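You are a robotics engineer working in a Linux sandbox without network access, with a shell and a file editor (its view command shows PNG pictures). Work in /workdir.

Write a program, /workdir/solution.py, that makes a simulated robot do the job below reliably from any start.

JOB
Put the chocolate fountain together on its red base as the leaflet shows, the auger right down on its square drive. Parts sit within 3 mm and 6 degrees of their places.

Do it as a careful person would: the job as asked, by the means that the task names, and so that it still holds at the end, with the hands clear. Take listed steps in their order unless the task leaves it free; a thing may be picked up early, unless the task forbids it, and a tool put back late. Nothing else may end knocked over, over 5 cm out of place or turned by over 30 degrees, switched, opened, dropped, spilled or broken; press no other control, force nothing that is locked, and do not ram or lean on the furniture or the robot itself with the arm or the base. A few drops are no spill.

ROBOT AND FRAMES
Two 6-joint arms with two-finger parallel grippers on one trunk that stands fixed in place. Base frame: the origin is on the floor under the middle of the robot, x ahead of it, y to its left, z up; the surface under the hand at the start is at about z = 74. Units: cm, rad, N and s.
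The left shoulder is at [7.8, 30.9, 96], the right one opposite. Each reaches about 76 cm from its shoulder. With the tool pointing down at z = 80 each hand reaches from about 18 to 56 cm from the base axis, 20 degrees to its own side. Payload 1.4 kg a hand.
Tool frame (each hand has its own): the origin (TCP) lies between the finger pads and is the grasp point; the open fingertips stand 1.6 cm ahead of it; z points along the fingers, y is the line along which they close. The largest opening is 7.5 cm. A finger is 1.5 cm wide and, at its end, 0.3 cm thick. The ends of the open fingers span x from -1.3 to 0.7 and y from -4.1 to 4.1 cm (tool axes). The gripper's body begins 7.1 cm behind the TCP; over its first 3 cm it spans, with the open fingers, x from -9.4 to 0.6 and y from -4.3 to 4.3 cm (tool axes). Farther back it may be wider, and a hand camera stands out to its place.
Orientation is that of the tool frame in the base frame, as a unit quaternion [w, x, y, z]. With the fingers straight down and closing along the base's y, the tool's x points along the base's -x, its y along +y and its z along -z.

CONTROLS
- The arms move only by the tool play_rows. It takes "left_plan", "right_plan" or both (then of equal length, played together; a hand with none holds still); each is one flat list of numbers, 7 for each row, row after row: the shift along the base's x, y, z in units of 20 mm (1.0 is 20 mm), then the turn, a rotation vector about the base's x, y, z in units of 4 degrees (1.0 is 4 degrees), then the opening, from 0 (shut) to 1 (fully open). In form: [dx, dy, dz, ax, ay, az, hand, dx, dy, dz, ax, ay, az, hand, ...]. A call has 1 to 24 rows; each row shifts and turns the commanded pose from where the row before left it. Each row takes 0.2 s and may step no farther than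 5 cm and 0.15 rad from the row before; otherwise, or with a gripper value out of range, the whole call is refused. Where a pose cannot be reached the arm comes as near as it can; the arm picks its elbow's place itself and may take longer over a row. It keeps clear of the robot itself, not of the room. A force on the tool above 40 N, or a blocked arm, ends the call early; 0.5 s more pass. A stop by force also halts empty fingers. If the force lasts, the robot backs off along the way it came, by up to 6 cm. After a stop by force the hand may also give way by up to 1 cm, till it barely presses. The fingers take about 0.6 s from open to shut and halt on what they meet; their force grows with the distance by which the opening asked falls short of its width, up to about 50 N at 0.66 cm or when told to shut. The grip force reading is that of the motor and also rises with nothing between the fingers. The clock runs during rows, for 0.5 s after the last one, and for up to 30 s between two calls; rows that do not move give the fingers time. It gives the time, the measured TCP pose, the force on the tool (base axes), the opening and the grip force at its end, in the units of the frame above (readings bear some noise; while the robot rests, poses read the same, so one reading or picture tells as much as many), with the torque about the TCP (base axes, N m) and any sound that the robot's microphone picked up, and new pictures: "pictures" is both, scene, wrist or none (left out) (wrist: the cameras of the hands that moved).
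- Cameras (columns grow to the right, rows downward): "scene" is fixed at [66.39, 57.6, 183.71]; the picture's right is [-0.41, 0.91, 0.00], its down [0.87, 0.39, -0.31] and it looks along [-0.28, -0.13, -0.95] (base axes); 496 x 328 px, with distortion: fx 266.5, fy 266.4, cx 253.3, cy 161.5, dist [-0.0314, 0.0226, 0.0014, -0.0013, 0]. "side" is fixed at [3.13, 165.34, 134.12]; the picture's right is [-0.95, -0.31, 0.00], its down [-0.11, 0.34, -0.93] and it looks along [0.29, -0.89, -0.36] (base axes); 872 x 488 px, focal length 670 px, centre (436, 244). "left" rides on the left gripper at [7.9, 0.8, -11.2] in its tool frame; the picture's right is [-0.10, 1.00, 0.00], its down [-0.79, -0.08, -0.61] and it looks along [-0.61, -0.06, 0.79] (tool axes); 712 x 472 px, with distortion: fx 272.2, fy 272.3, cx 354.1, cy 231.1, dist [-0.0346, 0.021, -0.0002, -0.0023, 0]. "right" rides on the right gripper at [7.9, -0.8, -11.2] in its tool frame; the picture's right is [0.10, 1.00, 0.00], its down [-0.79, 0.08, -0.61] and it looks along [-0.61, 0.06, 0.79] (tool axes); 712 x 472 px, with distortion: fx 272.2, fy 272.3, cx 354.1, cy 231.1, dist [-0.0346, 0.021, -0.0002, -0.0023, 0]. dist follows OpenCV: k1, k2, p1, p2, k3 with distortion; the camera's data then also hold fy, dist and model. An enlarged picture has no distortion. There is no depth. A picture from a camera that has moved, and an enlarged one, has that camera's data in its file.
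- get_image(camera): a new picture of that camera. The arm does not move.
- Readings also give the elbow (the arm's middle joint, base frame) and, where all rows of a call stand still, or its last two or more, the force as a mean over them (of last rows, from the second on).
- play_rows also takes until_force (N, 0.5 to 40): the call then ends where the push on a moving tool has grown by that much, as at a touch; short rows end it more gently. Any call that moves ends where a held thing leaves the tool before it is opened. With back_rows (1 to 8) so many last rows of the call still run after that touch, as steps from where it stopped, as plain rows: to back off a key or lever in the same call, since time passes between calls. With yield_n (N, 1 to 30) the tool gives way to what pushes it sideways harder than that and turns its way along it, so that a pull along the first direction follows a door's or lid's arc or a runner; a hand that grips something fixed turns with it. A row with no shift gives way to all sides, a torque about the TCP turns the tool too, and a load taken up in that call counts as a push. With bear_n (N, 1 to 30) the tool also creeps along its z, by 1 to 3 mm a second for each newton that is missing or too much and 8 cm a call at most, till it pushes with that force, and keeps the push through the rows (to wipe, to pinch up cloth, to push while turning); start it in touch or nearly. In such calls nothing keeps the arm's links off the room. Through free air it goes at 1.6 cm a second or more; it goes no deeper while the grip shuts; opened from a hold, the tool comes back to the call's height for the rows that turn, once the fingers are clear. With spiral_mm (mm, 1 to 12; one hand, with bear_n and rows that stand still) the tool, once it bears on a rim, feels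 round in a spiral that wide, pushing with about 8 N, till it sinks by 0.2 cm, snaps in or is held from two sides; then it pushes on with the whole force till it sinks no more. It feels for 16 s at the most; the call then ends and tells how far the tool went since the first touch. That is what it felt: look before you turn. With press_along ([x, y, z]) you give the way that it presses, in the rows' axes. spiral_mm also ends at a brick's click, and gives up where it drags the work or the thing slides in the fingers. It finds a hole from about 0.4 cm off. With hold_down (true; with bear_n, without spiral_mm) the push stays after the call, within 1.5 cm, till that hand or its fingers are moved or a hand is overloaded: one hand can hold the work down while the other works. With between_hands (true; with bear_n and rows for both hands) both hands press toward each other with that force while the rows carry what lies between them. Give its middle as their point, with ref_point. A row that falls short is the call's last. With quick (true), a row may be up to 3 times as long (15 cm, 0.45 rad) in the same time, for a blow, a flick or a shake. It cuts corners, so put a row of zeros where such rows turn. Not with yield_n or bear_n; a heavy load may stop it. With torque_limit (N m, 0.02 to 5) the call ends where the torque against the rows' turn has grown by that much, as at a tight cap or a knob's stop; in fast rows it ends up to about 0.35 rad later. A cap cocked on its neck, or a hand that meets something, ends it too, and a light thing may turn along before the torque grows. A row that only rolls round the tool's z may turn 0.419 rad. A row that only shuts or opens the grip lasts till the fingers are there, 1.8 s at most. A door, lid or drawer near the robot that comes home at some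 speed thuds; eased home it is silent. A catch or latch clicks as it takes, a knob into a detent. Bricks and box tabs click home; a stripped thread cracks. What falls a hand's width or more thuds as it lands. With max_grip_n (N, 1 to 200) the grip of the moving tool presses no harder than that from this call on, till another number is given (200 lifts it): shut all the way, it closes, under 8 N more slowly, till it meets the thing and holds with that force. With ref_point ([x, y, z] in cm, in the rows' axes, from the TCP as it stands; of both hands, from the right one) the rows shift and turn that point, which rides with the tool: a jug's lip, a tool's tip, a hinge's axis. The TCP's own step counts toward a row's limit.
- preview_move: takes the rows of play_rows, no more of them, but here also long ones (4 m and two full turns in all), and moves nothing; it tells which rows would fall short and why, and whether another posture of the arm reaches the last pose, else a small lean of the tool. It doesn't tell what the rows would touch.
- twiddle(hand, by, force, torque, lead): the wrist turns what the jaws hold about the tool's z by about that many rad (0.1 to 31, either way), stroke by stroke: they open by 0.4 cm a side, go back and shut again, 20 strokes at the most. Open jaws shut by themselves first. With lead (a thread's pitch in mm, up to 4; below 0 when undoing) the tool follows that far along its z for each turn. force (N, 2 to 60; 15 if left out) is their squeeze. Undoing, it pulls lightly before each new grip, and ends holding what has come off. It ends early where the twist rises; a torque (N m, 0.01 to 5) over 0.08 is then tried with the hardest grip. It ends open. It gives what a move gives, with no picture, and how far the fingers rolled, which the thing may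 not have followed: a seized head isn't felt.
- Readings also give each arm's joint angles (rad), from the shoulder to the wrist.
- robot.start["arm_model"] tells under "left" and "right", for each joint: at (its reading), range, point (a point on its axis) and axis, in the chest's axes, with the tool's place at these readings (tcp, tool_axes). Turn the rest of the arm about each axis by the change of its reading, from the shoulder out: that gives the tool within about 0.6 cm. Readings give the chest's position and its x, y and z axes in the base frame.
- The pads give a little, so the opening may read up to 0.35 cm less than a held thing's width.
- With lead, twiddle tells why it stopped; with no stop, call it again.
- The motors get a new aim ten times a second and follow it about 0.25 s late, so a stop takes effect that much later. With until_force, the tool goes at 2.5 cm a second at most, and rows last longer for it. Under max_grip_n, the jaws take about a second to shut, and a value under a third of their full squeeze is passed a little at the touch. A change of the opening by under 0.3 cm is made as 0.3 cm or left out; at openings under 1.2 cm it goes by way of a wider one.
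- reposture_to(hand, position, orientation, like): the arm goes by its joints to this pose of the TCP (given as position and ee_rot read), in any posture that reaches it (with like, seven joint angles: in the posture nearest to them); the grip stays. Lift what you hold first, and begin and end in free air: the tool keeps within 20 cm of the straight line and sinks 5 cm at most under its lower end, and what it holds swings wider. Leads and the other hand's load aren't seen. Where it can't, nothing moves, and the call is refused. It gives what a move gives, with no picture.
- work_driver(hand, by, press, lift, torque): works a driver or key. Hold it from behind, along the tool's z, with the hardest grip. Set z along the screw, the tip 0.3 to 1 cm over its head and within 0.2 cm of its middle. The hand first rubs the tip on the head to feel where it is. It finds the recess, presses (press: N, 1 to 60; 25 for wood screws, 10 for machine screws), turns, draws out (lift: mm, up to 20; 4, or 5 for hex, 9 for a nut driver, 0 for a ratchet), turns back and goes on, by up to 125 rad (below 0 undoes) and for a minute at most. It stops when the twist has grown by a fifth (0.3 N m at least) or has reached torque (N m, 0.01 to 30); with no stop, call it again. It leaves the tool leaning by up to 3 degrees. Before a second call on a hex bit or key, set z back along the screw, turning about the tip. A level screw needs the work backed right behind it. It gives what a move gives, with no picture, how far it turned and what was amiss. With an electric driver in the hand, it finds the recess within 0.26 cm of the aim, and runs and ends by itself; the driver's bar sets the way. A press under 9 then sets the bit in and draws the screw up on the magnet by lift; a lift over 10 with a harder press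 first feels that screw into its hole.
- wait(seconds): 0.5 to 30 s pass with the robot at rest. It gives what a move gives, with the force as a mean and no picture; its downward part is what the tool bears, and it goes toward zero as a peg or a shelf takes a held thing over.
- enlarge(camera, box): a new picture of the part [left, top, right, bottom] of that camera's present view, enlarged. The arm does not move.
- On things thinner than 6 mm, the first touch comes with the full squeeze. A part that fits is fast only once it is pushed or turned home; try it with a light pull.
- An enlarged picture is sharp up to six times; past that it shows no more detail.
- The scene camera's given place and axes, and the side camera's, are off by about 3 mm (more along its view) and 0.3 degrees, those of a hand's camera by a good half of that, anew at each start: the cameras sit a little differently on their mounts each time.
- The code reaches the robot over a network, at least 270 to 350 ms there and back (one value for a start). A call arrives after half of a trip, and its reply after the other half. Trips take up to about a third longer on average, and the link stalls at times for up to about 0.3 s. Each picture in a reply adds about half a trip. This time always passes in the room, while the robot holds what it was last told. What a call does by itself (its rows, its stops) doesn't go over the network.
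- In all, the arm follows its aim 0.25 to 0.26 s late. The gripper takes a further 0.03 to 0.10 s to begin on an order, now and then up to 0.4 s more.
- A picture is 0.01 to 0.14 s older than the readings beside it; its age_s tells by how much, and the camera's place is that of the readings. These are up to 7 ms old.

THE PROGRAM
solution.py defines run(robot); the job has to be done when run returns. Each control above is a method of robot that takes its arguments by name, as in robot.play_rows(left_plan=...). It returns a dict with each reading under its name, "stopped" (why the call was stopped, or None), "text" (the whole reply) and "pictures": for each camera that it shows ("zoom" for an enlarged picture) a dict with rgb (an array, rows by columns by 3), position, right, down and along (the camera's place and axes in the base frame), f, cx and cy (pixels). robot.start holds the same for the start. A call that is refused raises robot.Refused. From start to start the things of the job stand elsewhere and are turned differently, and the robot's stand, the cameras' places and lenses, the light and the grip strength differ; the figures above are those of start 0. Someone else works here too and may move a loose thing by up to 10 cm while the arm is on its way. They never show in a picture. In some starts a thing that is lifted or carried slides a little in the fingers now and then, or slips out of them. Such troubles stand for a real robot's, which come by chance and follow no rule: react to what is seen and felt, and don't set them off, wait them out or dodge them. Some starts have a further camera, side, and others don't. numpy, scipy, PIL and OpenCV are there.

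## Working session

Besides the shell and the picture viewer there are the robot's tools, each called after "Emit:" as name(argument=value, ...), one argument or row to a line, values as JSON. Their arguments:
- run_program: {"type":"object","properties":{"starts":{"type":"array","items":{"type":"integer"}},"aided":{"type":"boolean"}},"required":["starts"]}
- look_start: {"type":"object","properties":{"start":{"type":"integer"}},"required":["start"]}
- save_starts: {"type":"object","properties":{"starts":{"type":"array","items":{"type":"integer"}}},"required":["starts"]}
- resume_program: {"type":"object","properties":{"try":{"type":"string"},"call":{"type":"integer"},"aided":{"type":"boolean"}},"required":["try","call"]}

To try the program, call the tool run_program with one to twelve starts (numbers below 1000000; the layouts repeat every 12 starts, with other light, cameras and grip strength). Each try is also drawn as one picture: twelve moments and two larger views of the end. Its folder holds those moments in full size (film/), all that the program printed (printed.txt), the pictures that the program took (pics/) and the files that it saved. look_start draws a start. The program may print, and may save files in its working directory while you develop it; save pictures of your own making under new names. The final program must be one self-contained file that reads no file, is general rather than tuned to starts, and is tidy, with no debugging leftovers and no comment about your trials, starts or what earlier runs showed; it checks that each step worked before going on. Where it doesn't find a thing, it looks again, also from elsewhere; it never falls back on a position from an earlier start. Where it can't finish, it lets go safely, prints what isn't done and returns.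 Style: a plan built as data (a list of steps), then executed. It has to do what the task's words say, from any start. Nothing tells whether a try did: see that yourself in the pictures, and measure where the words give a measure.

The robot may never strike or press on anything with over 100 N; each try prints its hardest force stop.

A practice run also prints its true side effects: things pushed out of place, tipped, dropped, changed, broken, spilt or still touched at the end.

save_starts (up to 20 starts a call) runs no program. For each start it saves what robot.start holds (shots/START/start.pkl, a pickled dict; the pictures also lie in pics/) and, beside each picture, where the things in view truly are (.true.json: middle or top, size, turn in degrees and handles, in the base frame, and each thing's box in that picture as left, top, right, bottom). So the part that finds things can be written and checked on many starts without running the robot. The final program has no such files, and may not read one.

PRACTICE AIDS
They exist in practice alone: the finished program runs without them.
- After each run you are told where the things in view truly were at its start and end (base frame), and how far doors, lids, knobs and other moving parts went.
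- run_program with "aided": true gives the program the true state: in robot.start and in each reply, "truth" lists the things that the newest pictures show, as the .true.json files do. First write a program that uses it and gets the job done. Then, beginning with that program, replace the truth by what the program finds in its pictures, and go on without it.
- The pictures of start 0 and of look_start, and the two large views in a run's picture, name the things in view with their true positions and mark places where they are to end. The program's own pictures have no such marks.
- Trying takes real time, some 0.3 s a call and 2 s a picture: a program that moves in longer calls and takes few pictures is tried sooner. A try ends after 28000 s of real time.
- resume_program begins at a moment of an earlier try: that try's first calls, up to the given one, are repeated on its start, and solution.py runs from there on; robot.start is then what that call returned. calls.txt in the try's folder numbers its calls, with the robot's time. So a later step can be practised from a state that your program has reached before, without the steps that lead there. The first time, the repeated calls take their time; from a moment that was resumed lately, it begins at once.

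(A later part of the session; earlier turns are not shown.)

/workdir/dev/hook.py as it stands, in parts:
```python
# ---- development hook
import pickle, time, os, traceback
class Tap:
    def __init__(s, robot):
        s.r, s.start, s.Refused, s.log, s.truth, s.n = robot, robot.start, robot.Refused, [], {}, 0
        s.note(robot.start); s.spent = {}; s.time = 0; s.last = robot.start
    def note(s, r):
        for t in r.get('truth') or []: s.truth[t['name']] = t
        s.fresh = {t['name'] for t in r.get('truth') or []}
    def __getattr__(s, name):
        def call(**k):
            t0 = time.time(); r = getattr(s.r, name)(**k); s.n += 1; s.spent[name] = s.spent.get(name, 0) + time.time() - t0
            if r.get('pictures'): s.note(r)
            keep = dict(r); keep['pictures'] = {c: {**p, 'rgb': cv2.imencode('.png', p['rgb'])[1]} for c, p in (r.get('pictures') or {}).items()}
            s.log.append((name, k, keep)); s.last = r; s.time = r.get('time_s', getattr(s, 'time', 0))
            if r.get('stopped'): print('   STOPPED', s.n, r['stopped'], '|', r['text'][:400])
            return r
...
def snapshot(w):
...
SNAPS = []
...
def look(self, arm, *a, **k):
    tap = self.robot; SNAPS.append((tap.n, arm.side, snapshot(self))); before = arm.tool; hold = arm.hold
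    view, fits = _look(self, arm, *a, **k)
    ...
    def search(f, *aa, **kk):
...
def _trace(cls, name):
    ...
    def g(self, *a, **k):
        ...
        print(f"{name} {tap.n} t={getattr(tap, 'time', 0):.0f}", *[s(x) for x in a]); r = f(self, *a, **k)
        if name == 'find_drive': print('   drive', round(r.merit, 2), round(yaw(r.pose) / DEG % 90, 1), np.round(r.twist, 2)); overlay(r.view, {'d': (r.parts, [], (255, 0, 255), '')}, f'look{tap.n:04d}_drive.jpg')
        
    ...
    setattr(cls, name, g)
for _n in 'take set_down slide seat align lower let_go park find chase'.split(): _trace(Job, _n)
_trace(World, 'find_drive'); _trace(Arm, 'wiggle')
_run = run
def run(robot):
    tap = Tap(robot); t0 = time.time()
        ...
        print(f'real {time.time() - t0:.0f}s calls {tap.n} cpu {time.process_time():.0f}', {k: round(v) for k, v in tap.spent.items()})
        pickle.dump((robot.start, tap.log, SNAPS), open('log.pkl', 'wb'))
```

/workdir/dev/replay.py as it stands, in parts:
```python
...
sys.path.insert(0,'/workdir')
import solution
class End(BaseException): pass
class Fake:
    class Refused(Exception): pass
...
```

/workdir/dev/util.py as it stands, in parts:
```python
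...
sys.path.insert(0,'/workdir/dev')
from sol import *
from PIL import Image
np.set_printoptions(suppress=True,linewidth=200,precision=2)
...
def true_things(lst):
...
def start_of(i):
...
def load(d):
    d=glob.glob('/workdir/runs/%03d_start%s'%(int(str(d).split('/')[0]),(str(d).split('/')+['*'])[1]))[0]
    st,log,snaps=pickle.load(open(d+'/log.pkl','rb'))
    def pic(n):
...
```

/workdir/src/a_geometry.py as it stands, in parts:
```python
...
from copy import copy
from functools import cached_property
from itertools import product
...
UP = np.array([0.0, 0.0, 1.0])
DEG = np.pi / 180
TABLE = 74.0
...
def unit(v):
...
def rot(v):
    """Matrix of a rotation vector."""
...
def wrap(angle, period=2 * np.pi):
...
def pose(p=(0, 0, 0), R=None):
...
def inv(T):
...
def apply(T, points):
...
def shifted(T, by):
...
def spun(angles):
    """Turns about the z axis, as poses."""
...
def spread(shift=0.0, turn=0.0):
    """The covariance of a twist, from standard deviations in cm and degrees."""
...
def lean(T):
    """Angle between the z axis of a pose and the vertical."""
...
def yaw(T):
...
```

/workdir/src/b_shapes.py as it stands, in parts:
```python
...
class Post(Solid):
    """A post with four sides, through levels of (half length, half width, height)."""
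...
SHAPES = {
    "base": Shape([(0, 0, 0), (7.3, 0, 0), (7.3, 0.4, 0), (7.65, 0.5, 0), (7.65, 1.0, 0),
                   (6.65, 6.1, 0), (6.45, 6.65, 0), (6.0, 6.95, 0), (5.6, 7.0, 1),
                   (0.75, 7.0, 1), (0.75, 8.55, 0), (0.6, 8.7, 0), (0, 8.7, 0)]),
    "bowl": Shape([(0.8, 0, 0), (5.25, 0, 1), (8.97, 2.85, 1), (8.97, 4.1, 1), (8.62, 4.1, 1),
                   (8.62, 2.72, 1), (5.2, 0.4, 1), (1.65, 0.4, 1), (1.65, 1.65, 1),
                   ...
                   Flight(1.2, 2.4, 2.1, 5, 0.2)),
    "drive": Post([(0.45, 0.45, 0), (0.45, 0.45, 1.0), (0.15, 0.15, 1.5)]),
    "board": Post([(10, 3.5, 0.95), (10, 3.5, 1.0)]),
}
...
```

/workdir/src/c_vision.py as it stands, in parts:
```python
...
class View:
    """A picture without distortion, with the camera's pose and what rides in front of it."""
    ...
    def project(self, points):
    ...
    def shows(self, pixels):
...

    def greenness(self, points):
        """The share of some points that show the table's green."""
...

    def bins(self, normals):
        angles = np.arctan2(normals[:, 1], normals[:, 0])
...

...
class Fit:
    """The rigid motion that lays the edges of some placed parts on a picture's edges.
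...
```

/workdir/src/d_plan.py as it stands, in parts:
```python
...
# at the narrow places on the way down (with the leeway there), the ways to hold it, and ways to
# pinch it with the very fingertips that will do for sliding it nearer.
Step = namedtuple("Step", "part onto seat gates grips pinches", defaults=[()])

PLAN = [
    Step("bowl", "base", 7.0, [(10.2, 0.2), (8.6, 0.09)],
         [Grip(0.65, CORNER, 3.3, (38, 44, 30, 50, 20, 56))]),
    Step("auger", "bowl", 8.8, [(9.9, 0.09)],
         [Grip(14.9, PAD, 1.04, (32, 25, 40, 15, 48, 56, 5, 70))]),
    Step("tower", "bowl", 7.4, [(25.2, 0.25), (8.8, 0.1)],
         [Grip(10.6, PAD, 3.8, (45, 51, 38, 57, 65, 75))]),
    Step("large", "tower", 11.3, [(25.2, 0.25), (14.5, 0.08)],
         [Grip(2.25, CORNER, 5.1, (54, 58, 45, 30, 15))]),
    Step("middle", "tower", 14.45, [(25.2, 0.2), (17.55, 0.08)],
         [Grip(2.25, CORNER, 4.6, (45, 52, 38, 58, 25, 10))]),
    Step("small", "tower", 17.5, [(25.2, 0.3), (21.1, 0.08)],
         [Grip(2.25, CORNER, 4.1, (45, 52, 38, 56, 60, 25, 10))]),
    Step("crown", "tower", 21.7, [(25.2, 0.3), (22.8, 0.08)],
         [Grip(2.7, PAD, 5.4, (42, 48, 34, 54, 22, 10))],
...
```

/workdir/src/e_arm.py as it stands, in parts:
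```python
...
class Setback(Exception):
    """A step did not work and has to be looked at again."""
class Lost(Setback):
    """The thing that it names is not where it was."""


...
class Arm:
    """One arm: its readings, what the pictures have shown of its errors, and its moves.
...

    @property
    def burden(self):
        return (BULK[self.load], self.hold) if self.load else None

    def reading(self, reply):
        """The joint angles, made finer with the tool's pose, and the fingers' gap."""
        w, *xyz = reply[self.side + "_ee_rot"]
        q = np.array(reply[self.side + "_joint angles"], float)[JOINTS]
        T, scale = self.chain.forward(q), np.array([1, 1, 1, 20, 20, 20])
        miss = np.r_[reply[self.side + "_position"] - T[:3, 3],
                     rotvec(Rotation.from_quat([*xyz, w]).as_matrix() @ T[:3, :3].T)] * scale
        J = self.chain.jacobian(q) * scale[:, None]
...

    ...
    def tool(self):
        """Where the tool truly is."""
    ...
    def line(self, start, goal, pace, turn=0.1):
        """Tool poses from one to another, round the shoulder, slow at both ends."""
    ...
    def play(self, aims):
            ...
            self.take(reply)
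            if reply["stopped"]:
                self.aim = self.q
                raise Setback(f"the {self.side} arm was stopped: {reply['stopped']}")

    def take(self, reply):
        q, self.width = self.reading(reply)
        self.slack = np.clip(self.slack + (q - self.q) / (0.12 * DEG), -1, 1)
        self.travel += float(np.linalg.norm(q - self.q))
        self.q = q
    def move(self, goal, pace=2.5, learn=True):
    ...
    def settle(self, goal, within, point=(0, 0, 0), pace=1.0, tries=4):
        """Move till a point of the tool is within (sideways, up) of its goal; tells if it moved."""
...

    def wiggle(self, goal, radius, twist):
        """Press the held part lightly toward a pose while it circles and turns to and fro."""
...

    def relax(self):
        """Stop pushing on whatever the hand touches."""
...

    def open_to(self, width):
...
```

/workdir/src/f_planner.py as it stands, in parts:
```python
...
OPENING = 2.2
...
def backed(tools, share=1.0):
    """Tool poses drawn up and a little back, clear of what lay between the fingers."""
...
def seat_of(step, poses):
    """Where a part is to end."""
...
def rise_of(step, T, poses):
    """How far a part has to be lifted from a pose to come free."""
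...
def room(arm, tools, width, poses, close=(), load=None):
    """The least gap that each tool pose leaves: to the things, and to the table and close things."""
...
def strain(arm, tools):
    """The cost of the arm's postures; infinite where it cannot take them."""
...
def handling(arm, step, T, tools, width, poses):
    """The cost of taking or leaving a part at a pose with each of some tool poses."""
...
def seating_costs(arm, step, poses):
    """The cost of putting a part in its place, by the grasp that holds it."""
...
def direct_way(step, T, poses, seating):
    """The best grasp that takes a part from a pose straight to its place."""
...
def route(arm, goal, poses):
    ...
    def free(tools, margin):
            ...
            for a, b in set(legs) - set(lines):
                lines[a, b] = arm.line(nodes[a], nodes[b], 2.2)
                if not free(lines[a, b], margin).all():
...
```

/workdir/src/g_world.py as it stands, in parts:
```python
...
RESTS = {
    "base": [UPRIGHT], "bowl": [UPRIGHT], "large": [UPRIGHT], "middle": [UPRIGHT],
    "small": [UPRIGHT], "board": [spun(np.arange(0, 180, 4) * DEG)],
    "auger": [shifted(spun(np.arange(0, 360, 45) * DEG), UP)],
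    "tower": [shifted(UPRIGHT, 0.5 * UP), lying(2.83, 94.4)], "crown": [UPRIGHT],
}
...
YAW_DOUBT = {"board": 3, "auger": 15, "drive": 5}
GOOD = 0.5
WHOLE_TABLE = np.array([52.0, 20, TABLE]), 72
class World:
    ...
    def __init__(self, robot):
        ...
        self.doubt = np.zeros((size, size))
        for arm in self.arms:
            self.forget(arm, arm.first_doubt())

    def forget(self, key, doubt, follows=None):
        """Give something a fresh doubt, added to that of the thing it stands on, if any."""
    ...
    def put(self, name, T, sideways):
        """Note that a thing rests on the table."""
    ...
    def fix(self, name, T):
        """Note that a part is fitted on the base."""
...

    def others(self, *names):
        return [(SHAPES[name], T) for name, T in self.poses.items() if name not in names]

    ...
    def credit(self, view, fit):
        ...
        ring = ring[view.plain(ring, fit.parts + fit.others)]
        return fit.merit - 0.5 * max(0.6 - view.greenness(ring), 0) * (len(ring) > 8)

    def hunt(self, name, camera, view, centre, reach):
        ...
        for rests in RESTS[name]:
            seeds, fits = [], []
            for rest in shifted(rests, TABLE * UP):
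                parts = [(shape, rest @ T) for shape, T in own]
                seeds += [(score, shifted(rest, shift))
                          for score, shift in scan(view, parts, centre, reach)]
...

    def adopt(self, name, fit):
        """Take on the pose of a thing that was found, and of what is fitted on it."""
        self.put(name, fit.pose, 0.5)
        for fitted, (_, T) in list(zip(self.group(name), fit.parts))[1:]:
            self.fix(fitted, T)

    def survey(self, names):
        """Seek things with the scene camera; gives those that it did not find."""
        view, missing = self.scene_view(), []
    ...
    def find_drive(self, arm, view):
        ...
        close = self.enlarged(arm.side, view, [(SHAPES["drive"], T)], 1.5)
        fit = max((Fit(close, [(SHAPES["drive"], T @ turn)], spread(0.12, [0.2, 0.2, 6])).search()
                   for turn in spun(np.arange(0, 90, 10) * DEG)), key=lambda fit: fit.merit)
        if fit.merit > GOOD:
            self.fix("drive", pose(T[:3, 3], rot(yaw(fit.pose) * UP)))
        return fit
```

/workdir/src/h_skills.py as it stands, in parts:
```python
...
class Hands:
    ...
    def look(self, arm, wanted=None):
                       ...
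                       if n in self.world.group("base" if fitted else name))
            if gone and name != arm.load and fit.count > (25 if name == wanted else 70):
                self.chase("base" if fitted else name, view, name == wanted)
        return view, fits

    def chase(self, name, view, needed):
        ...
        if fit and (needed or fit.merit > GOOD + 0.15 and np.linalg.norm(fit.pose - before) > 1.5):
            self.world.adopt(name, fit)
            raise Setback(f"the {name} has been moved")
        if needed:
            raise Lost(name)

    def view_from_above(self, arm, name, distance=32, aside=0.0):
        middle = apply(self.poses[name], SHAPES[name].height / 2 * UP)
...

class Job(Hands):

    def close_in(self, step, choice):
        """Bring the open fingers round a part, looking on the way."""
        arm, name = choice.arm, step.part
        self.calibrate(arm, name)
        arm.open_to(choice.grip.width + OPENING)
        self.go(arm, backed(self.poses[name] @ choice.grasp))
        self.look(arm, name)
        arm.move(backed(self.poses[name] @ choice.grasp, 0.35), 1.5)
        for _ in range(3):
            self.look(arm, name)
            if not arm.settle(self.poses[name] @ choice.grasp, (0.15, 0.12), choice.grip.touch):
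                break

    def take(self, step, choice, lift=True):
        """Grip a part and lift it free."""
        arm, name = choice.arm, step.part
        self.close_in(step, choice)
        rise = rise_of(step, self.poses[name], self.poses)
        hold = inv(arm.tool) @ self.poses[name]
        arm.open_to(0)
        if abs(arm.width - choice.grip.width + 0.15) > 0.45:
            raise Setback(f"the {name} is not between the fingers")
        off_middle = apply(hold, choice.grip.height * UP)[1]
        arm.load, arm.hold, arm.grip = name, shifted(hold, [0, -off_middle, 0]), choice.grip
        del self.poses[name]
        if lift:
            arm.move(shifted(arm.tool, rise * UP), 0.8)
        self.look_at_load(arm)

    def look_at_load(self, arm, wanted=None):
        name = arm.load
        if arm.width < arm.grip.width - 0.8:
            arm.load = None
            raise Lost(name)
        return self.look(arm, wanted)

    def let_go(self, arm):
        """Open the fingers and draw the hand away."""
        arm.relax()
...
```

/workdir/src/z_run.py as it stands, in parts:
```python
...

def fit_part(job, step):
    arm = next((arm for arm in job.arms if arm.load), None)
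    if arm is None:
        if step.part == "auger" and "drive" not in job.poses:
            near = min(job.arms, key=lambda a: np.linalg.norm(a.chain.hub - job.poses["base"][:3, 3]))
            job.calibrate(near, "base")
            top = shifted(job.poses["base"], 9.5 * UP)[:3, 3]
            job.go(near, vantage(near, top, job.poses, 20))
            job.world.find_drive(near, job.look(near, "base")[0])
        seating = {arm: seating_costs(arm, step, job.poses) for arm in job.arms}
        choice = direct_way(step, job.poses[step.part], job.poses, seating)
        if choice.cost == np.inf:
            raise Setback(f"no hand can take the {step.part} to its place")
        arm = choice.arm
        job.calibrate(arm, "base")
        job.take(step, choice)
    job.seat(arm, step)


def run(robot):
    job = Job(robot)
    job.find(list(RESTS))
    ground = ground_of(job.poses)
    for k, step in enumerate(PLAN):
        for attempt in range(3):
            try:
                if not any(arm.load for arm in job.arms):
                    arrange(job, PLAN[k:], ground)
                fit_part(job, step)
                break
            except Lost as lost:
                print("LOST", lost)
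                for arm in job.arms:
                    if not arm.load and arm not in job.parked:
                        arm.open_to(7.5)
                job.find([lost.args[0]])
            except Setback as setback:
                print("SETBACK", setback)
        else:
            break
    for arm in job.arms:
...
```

View /workdir/pics/m.png

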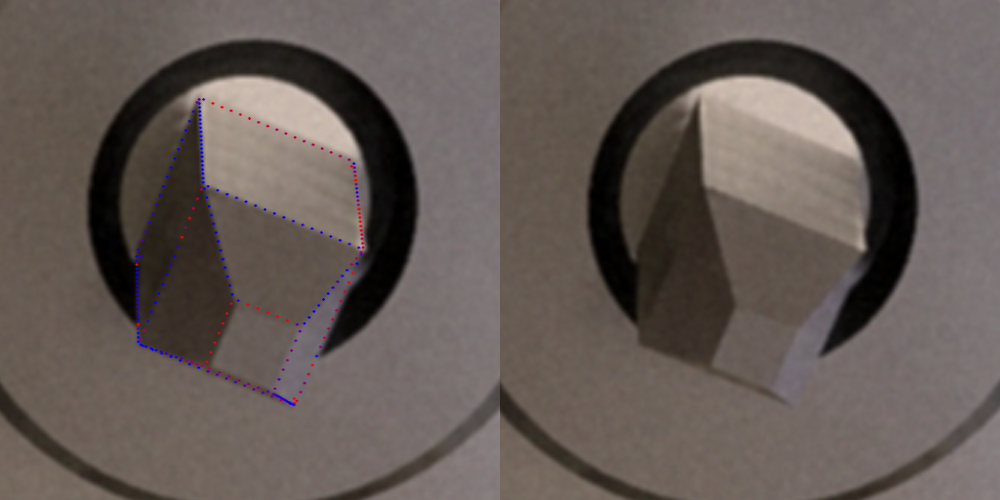

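```bash
cd /workdir && cat > dev/ed.py <<'EOF'
def sub(path, old, new, count=1):
    path='/workdir/'+path; s=open(path).read(); assert old in s, (path, old); open(path,'w').write(s.replace(old,new,count))
def between(path, a, b, new):
    path='/workdir/'+path; s=open(path).read(); i=s.index(a); j=s.index(b,i) if b else len(s); open(path,'w').write(s[:i]+new+s[j:])
EOF
PYTHONPATH=dev python3 - <<'EOF'
from ed import *
sub('src/b_shapes.py','Post([(0.45, 0.45, 0), (0.45, 0.45, 1.0), (0.15, 0.15, 1.5)])','Post([(0.4, 0.4, 0.05), (0.4, 0.4, 1.0), (0.16, 0.16, 1.48)])')
sub('src/b_shapes.py','"board": Post([(10, 3.5, 0.95), (10, 3.5, 1.0)]),','"board": Post([(9.93, 3.43, 0.95), (9.93, 3.43, 1.0)]),')
between('src/c_vision.py','    def greenness','    def bins','''    def tints(self, points):
        """Which points show the table's green, and which the brown of wood."""
        at = np.round(np.clip(self.project(points), 0, self.size - 1)).astype(int)
        red, green, blue = np.moveaxis(self.image[at[..., 1], at[..., 0]], -1, 0)
        return (green > red + 1) & (green > blue + 1), (red > green + 8) & (green > blue + 8)

''')
open('/workdir/src/c_vision.py','a').write('''

def scan_for_board(view, centre, reach):
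    """(score, pose) of the places where a board's worth of wood has green all round it."""
    ticks = np.arange(-reach, reach, 0.8)
    spots = np.array([(*centre[:2] + way, TABLE) for way in product(ticks, ticks)])
    spots = spots[view.tints(spots + UP)[1] & view.shows(view.project(spots))][:, None]
    inside = [(x, y, 1) for x in np.linspace(-9, 9, 7) for y in (-2.6, 2.6)]
    around = [(x, y, 0) for x, y in [*product((-8, -3, 3, 8), (-4.9, 4.9)),
                                     *product((-11.4, 11.4), (-2, 2))]]
    found = []
    for turn in spun(np.arange(0, 180, 4) * DEG) if len(spots) else ():
        scores = (view.tints(spots + apply(turn, inside))[1].mean(1)
                  * view.tints(spots + apply(turn, around))[0].mean(1))
        if scores.max() > 0.35:
            found.append((scores.max(), shifted(turn, spots[scores.argmax(), 0])))
    return found
''')
p='src/g_world.py'
sub(p,'"board": [spun(np.arange(0, 180, 4) * DEG)],','"board": [()],')
sub(p,'''        return fit.merit - 0.5 * max(0.6 - view.greenness(ring), 0) * (len(ring) > 8)''','''        green = view.tints(ring)[0].mean() if len(ring) > 8 else 1
        return fit.merit - 0.5 * max(0.6 - green, 0)''')
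sub(p,'''            seeds, fits = [], []
            for rest in shifted(rests, TABLE * UP):
                parts = [(shape, rest @ T) for shape, T in own]
                seeds += [(score, shifted(rest, shift))''','''            seeds, fits = scan_for_board(view, centre, reach) if name == "board" else [], []
            for rest in rests:
                rest = shifted(rest, TABLE * UP)
                parts = [(shape, rest @ T) for shape, T in own]
                seeds += [(score, shifted(rest, shift))''')
sub(p,'''        self.put(name, fit.pose, 0.5)
        for fitted, (_, T) in list(zip(self.group(name), fit.parts))[1:]:
            self.fix(fitted, T)
''','''        self.put(name, fit.pose, 0.5)
        for fitted, (_, T) in list(zip(self.group(name), fit.parts))[1:]:
            self.fix(fitted, T)
        if name == "base":
            self.remove("drive")
''')
sub(p,'''    def others(self''','''    def remove(self, name):
        self.poses.pop(name, None)
        self.fountain = [fitted for fitted in self.fountain if fitted != name]

    def others(self''')
sub(p,'''        if fit.merit > GOOD:
            self.fix("drive"''','''        if fit.merit > 0.8 * GOOD:
            self.fix("drive"''')
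sub(p,'spread(0.12, [0.2, 0.2, 6])','spread([0.12, 0.12, 0.05], [0.2, 0.2, 6])')
p='src/e_arm.py'
between(p,'    def wiggle(','    def relax','')
sub(p,'''            if reply["stopped"]:
                self.aim = self.q
                raise Setback(f"the {self.side} arm was stopped: {reply['stopped']}")
''','''            if reply["stopped"]:
                self.aim = self.q
            if self.load and self.width < self.grip.width - 0.9:
                dropped, self.load = self.load, None
                raise Lost(dropped)
            if reply["stopped"]:
                raise Setback(f"the {self.side} arm was {reply['stopped']}")
''')
sub(p,'''    """The thing that it names is not where it was."""
''','''    """A thing is not where it was."""

    def __init__(self, name):
        super().__init__(f"the {name} is lost from sight")
        self.name = name
''')
sub(p,'''    @property
    def burden(self):''','''    @property
    def held(self):
        """Where the held part is."""
        return self.tool @ self.hold

    def carry(self, T, pace=0.7, learn=True):
        """Bring the held part to a pose."""
        self.move(T @ inv(self.hold), pace, learn)

    @property
    def burden(self):''')
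sub('src/f_planner.py','arm.line(nodes[a], nodes[b], 2.2)','arm.line(nodes[a], nodes[b], 2.8, 0.12)')
sub('src/d_plan.py','[(10.2, 0.2), (8.6, 0.09)]','[(10.0, 0.13)]')
sub('src/d_plan.py','[(9.9, 0.09)]','[(10.0, 0.12)]')
sub('src/d_plan.py','(25.2, 0.25), (8.8, 0.1)','(25.2, 0.35), (8.8, 0.13)')
sub('src/d_plan.py','(25.2, 0.25), (14.5, 0.08)','(25.2, 0.4), (14.5, 0.1)')
sub('src/d_plan.py','(25.2, 0.2), (17.55, 0.08)','(25.2, 0.4), (17.55, 0.1)')
sub('src/d_plan.py','(25.2, 0.3), (21.1, 0.08)','(25.2, 0.4), (21.1, 0.1)')
sub('src/d_plan.py','(25.2, 0.3), (22.8, 0.08)','(25.2, 0.4), (22.8, 0.1)')
p='src/h_skills.py'
sub(p,'''            self.world.adopt(name, fit)
            raise Setback(f"the {name} has been moved")
        if needed:
            raise Lost(name)
''','''            self.world.adopt(name, fit)
            if needed or not any(arm.load for arm in self.arms):
                raise Setback(f"the {name} has been moved")
        elif needed:
            raise Lost(name)
''')
sub(p,'''            if gone and name != arm.load and fit.count > (25 if name == wanted else 70):
                self.chase("base" if fitted else name, view, name == wanted)
''','''            needed = name == wanted or fitted and wanted in self.world.fountain
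            if gone and name not in (arm.load, "board") and fit.count > (25 if needed else 70):
                self.chase("base" if fitted else name, view, needed)
''')
sub(p,'''            for arm in self.arms:
                self.park(arm, bearing)
            names''','''            for arm in self.arms:
                if bearing != 95 or arm not in self.parked:
                    self.park(arm, bearing)
            names''')
between(p,'class Job(Hands):',None,'''class Job(Hands):
    """Taking parts, moving them about the table and fitting them."""

    def close_in(self, step, choice):
        """Bring the open fingers round a part, looking on the way."""
        arm, name = choice.arm, step.part
        arm.move(backed(self.poses[name] @ choice.grasp, 0.35), 1.5)
        for _ in range(3):
            self.look(arm, name)
            start = arm.tool[:3, 3]
            arm.settle(self.poses[name] @ choice.grasp, (0.18, 0.13), choice.grip.touch)
            if np.linalg.norm(arm.tool[:3, 3] - start) < 0.6:
                break

    def take(self, step, choice, lift=True):
        """Grip a part and lift it free."""
        arm, name, grip = choice.arm, step.part, choice.grip
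        self.calibrate(arm, name)
        arm.open_to(grip.width + OPENING)
        self.go(arm, backed(self.poses[name] @ choice.grasp))
        self.look(arm, name)
        entry = arm.tool
        try:
            self.close_in(step, choice)
            hold = inv(arm.tool) @ self.poses[name]
            arm.open_to(0)
            if abs(arm.width - grip.width + 0.15) > 0.45:
                raise Setback(f"the {name} is not between the fingers")
        except Setback:
            arm.open_to(grip.width + OPENING)
            arm.move(entry, 1.2)
            raise
        rise = rise_of(step, self.poses[name], self.poses)
        arm.load, arm.grip = name, grip
        arm.hold = shifted(hold, [0, -apply(hold, grip.height * UP)[1], 0])
        self.world.remove(name)
        if lift:
            arm.carry(shifted(arm.held, rise * UP), 0.8)
        self.look(arm)

    def let_go(self, arm):
        """Open the fingers and draw the hand away."""
        arm.relax()
        arm.load = None
        arm.open_to(arm.grip.width + OPENING)
        arm.move(backed(arm.tool), 1.2)

    def best_turn(self, arm, step, T, by=5):
        """How to turn a held part about its axis so that the hand can leave it at a pose."""
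        turns = spun(np.arange(0, 360, by) * DEG)
        costs = handling(arm, step, T, T @ turns @ inv(arm.hold), arm.grip.width, self.poses)
        if not np.isfinite(costs).any():
            raise Setback(f"the {step.part} cannot be put there as it is held")
        return turns[costs.argmin()]

    def set_down(self, arm, step, spot):
        """Stand the held part on the table."""
        spot = spot @ self.best_turn(arm, step, spot)
        self.go(arm, shifted(spot, 2.6 * UP) @ inv(arm.hold))
        self.look(arm)
        arm.carry(shifted(spot, 0.6 * UP))
        arm.carry(shifted(spot, -0.3 * UP), 0.4, learn=False)
        self.leave(arm)

    def leave(self, arm):
        """Let go of a part that stands on the table, and see where it is."""
        name, T = arm.load, arm.held
        self.world.put(name, pose([*T[:2, 3], TABLE], rot(yaw(T) * UP)), 0.4)
        self.let_go(arm)
        self.look(arm, name)

    def slide(self, step, choice, spot):
        """Pinch a part that is too far away to be lifted, and draw it over the table."""
        arm, way = choice.arm, (spot - self.poses[step.part])[:3, 3]
        self.take(step, choice, lift=False)
        arm.carry(shifted(arm.held, way))
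        self.leave(arm)

    def read_drive(self, arm):
        """Look at the square drive from close by."""
        top = shifted(self.poses["base"], 9.5 * UP)[:3, 3]
        for aside in (0, 30, -30):
            if "drive" not in self.poses:
                self.go(arm, vantage(arm, top, self.poses, 20, aside))
                self.world.find_drive(arm, self.look(arm, "base")[0])

    def stand_off(self, arm, tool):
        """A pose short of another, from where the load does not hide what is under that one."""
        back = -unit(tool[:3, 2] * [1, 1, 0])
        tools = np.array([shifted(tool, far * back + high * UP)
                          for far in (10, 7, 4, 0) for high in (2, 5, 0)])
        fine = np.isfinite(strain(arm, tools)) & (
            room(arm, tools, arm.width, self.poses, load=arm.burden).min(0) > 1.4)
        return tools[fine.argmax()] if fine.any() else tool

    def seat(self, arm, step):
        """Bring the held part over the base, lower it through each narrow place and let go."""
        turn = self.best_turn(arm, step, seat_of(step, self.poses), 90 if step.twists else 5)

        def place(height, twist=0):
            T = shifted(seat_of(step, self.poses), (height - step.seat) * UP)
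            return T @ turn @ spun(twist * DEG)[0]

        above = step.gates[0][0] + 1.6
        self.go(arm, self.stand_off(arm, place(above) @ inv(arm.hold)))
        self.look(arm, "base")
        self.go(arm, place(above) @ inv(arm.hold))
        try:
            for gate in step.gates:
                self.thread(arm, step, place, *gate)
        except Setback:
            if arm.load:
                arm.carry(shifted(arm.held, max((place(above) - arm.held)[2, 3], 0.1) * UP))
            raise
        self.world.remove("drive")
        self.world.fix(step.part, pose(place(step.seat)[:3, 3], rot(yaw(arm.held) * UP)))
        self.let_go(arm)
        self.inspect(arm, step)

    def sink(self, arm, place, height, stroke=1.3, learn=True):
        """Lower the held part in strokes; tells whether it got there without catching."""
        start = (arm.held - place(0))[2, 3]
        count = int(np.ceil(max(start - height, 0) / stroke))
        for aim in np.linspace(start, height, count + 1)[1:]:
            arm.carry(place(aim), learn=learn)
            if (arm.held - place(aim))[2, 3] > 0.45:
                return False
        return True

    def thread(self, arm, step, place, gate, leeway):
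        """Pass a narrow place, and go home if it is the last.

        The joints run true only while they keep their direction, so the part glides down on its
        aim, and goes back up for a fresh run if it is off the axis or catches.
        """
        last = gate == step.gates[-1][0]
        for attempt in range(14):
            twists = step.twists or (0,)
            aimed = partial(place, twist=twists[attempt % len(twists)])
            self.sink(arm, aimed, gate + 1.6)
            self.look(arm, "base")
            for height in (1.1, 0.7, 0.35) if last else (0.7,):
                arm.carry(aimed(gate + height))
            if np.hypot(*(arm.held - aimed(0))[:2, 3]) < leeway * (1.1 + 0.15 * attempt):
                arm.carry(aimed(gate - 0.6), learn=False)
                if last:
                    self.look(arm)
                if (arm.held - aimed(gate))[2, 3] < -0.25 and (not last or self.home(arm, step, aimed)):
                    return
            arm.carry(aimed(gate + 1.9))
        raise Setback(f"the {step.part} does not go down")

    def home(self, arm, step, place):
        """Press the held part lightly to its seat; tells whether it is there."""
        self.sink(arm, place, step.seat + 0.2, learn=False)
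        for press in (0.2, 0.5):
            arm.carry(place(step.seat - press), learn=False)
            self.look(arm)
            if (arm.held - place(step.seat))[2, 3] < 0.2 and lean(arm.held) < 4 * DEG:
                return True
        return False

    def inspect(self, arm, step):
        """Check with the fingers clear that a part sits in its place."""
        name, view = step.part, self.look(arm)[0]
        T, loose = self.poses[name], spread([0.12, 0.12, 0.6], [3, 3, YAW_DOUBT.get(name, 0)])
        fit = Fit(view, [(SHAPES[name], T)], loose, self.world.others(name)).search()
        if fit.count < 40:
            return fit
        if fit.merit < 0.8 * GOOD:
            self.world.remove(name)
            raise Lost(name)
        if abs(fit.twist[2]) > 0.35 or lean(fit.pose) > 5 * DEG:
            self.world.remove(name)
            self.world.put(name, fit.pose, 0.2)
            raise Setback(f"the {name} does not sit in its place")
        return fit
''')
sub('src/a_geometry.py','import cached_property','import cached_property, partial')
sub('src/d_plan.py','"part onto seat gates grips pinches", defaults=[()])','"part onto seat gates grips pinches twists", defaults=[(), ()])')
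sub('src/d_plan.py','''(32, 25, 40, 15, 48, 56, 5, 70))]),''','''(32, 25, 40, 15, 48, 56, 5, 70))],
         twists=(0, 0, 0, 7, -7, 0, 15, -15, 23, -23, 31, -31, 39, -39)),''')
sub('src/d_plan.py','''# pinch it with the very fingertips that will do for sliding it nearer.''','''# pinch it with the very fingertips that will do for sliding it nearer; for a square fit, the
# turns to try (degrees).''')
between('src/z_run.py','def fit_part',None,'''def fit_part(job, step):
    """Take a part, unless a hand has it already, and put it in its place."""
    arm = next((arm for arm in job.arms if arm.load), None)
    if arm is None:
        if step.twists:
            base = job.poses["base"][:3, 3]
            near = min(job.arms, key=lambda arm: np.linalg.norm(arm.chain.hub - base))
            job.calibrate(near, "base")
            job.read_drive(near)
        seating = {arm: seating_costs(arm, step, job.poses) for arm in job.arms}
        choice = direct_way(step, job.poses[step.part], job.poses, seating)
        if choice.cost == np.inf:
            raise Setback(f"no hand can take the {step.part} to its place")
        arm = choice.arm
        job.calibrate(arm, "base")
        job.take(step, choice)
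    job.seat(arm, step)


def carry_out(job, steps, ground):
    """Do the first of some steps, trying again after setbacks."""
    lost = None
    for _ in range(8):
        try:
            if lost:
                job.find([lost])
                lost = None
            if not any(arm.load for arm in job.arms):
                arrange(job, steps, ground)
            return fit_part(job, steps[0])
        except Setback as setback:
            print(f"{steps[0].part}: {setback}")
            lost = setback.name if isinstance(setback, Lost) else lost
    raise Setback("too many setbacks")


def run(robot):
    job, steps = Job(robot), list(PLAN)
    try:
        job.find(list(RESTS))
        ground = ground_of(job.poses)
        while steps:
            carry_out(job, steps, ground)
            steps.pop(0)
    except (Setback, robot.Refused) as reason:
        print(f"Not fitted: {', '.join(step.part for step in steps)} ({reason})")
    for arm in job.arms:
        if not arm.load and arm not in job.parked:
            job.park(arm)
    job.world.scene_view()
''')
h='dev/hook.py'
sub(h,"'take set_down slide seat align lower let_go park find chase'","'take set_down slide seat thread home inspect park find chase'")
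sub(h,"; _trace(Arm, 'wiggle')","")
sub(h,"        if name == 'find_drive'","        if name == 'inspect': print('   inspect', round(r.merit, 2), r.count, np.round(r.twist[:3], 2), round(lean(r.pose) / DEG, 1))\n        if name == 'find_drive'")
sub(h,"s.log.append((name, k, keep));","pickle.dump(('call', (name, k, keep)), s.file);")
sub(h,"s.note(robot.start); s.spent","s.file = open('log.pkl', 'wb'); pickle.dump(robot.start, s.file); s.note(robot.start); s.spent")
sub(h,"SNAPS.append((tap.n, arm.side, snapshot(self)));","pickle.dump(('snap', (tap.n, arm.side, snapshot(self))), tap.file);")
sub(h,"        pickle.dump((robot.start, tap.log, SNAPS), open('log.pkl', 'wb'))","        tap.file.close()")
sub(h,", '|', r['text'][:400])",")")
sub(h,"_run = run\n",'''_carry = Arm.carry
def carry(self, T, pace=0.7, learn=True):
    _carry(self, T, pace, learn); d = self.held - T
    print(f"        carry {self.robot.n} z{T[2, 3] - 74:.2f} miss {np.round(d[:3, 3] * 10).astype(int).tolist()}{'' if learn else ' *'}")
Arm.carry = carry
_run = run
''')
open('/workdir/dev/logio.py','w').write('''import pickle
def read_log(path):
    f=open(path,'rb'); st=pickle.load(f)
    if isinstance(st,tuple): return st
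    out={'call':[],'snap':[]}
    while True:
        try: k,v=pickle.load(f)
        except Exception: break
        out[k].append(v)
    return st,out['call'],out['snap']
''')
sub('dev/util.py',"st,log,snaps=pickle.load(open(d+'/log.pkl','rb'))","st,log,snaps=read_log(d+'/log.pkl')")
sub('dev/util.py',"from sol import *","from sol import *\nfrom logio import read_log")
sub('dev/replay.py',"pickle.load(open(d+'/log.pkl','rb'))","read_log(d+'/log.pkl')")
sub('dev/replay.py',"import solution\n","import solution\nfrom logio import read_log\n")
EOF
python3 build.py dev/hook.py && python3 dev/replay.py runs/015_start8 | cut -c1-200; cat > dev/boardtest.py <<'EOF'
from util import *
for i in range(24):
    s=start_of(i); P=true_things(s['truth']); v=View(s['pictures']['scene']); t=time.time()
    f=sorted(scan_for_board(v,*WHOLE_TABLE),key=lambda x:-x[0])
    far=[round(sc,2) for sc,T in f if np.linalg.norm((T-P['board'])[:2,3])>4][:1]
    print(i,f'{time.time()-t:.1f}s',(round(f[0][0],2),np.round((f[0][1]-P['board'])[:2,3],1),round(wrap(yaw(f[0][1])-yaw(P['board']),np.pi)/DEG)) if f else None,far)
EOF
python3 dev/boardtest.py | sed 's/np.float64//g; s/array//'
```

```text
find 0 t=0 ['base', 'bowl', 'large', 'middle', 'small', 'board', 'auger', 'tower', 'crown']
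park 0 t=0 left 95
park 2 t=9 right 95
  hunt 6 base True 0.3s [([47.0, 9.0], np.float64(0.74))] err[-0.25, 0.46, -0.02] tilt 0.1/0
  hunt 9 bowl True 0.6s [([65.0, 30.0], np.float64(0.56)), ([63.0, 27.0], np.float64(0.21)), ([81.0, -48.0], np.float64(0.38))] err[-0.35, 0.22, -0.06] tilt 0.1/0
  hunt 10 large True 0.4s [([54.0, -17.0], np.float64(0.67))] err[-0.39, 0.59, -0.01] tilt 0.1/0
  hunt 11 middle True 0.4s [([24.0, -21.0], np.float64(0.7))] err[-0.22, 0.74, -0.01] tilt 0.1/0
  hunt 12 small True 0.4s [([68.0, 3.0], np.float64(0.75))] err[-0.45, 0.41, -0.01] tilt 0.0/0
  hunt 15 board False 0.4s [([32.0, -4.0], np.float64(0.0)), ([32.0, -3.0], np.float64(0.0)), ([37.0, 2.0], np.float64(0.22))] 
  hunt 18 auger False 1.7s [([76.0, 20.0], np.float64(0.0)), ([76.0, 20.0], np.float64(0.0)), ([27.0, -6.0], np.float64(0.0))] 
END of replay at 19 enlarge
real 4s calls 19 cpu 5 {'play_rows': 0, 'get_image': 0, 'enlarge': 0}
0 1.3s ((0.83), ([-0.6,  0.7]), -5) [(0.54)]
1 0.3s ((0.48), ([ 52.7, -44.9]), 61) [(0.48)]
2 0.9s ((0.54), ([25. , 12.6]), 10) [(0.54)]
3 0.7s ((0.54), ([-2.3,  0.9]), 18) [(0.54)]
4 0.8s ((1.0), ([-0.4, -0.1]), -2) [(0.54)]
5 0.9s ((1.0), ([-0.2, -1.3]), 0) [(0.54)]
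6 0.7s ((0.79), ([ 0.4, -0.6]), -7) [(0.54)]
7 1.1s ((0.57), ([ 50.9, -13.1]), 84) [(0.57)]
8 0.1s ((0.43), ([-1.6, -1.5]), -24) [(0.42)]
9 0.2s ((0.93), ([-0.5, -0.8]), -1) [(0.46)]
10 1.2s ((0.77), ([-0.4,  0.1]), 0) [(0.58)]
11 0.1s ((1.0), ([0.1, 0.6]), -2) [(0.5)]
12 0.4s ((0.71), ([-0.6, -0.1]), -1) [(0.46)]
13 0.2s ((0.36), ([ 32.7, -44.9]), 37) [(0.36)]
14 0.3s ((0.92), ([0.2, 0.6]), 2) [(0.59)]
15 0.5s ((0.54), ([24.1,  4.9]), -34) [(0.54)]
16 0.7s ((0.67), ([ 1.2, -0.9]), -6) [(0.54)]
17 0.4s ((0.54), ([26.2, 11.5]), 72) [(0.54)]
18 0.1s ((0.64), ([-3.6, -2.2]), -3) [(0.64)]
19 0.1s ((0.54), ([-2.7, -2.7]), 0) [(0.48)]
20 0.6s ((1.0), ([-0. ,  0.1]), -4) [(0.54)]
21 0.1s ((0.48), ([-0.5, -4.8]), -5) [(0.48)]
22 1.1s ((0.71), ([-2.8, -0.7]), 0) [(0.54)]
23 0.5s ((0.92), ([-0.7, -0.2]), -2) [(0.54)]
```

```bash
cd /workdir && wc -l src/*.py dev/*.py && ls runs | tail -20
```

```text
    97 src/a_geometry.py
   194 src/b_shapes.py
   291 src/c_vision.py
    77 src/d_chain.py
    34 src/d_plan.py
   213 src/e_arm.py
   223 src/f_planner.py
   250 src/g_world.py
   282 src/h_skills.py
    83 src/z_run.py
     8 dev/an1.py
     7 dev/an10.py
    19 dev/an11.py
    10 dev/an12.py
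    10 dev/an13.py
    13 dev/an14.py
    10 dev/an15.py
     4 dev/an16.py
    11 dev/an17.py
     7 dev/an18.py
    11 dev/an19.py
    11 dev/an2.py
    18 dev/an20.py
    15 dev/an3.py
    26 dev/an4.py
    11 dev/an5.py
    32 dev/an6.py
    14 dev/an7.py
    10 dev/an8.py
    13 dev/an9.py
     6 dev/boardtest.py
     4 dev/ed.py
    31 dev/exp1.py
    27 dev/exp2.py
    27 dev/exp3.py
    22 dev/exp4.py
    25 dev/exp5.py
    23 dev/geo0.py
    97 dev/hook.py
    43 dev/kin0.py
    10 dev/logio.py
   104 dev/meas.py
    32 dev/plantest.py
    20 dev/replay.py
    30 dev/routetest.py
  1744 dev/sol.py
    50 dev/util.py
  4299 total
002_start1
003_start1
004_start8
006_start2
006_start8
007_start0
008_start10
008_start8
009_start3
009_start5
010_start0
011_start1
012_start1
013_start1
014_start1
015_start0
015_start8
```

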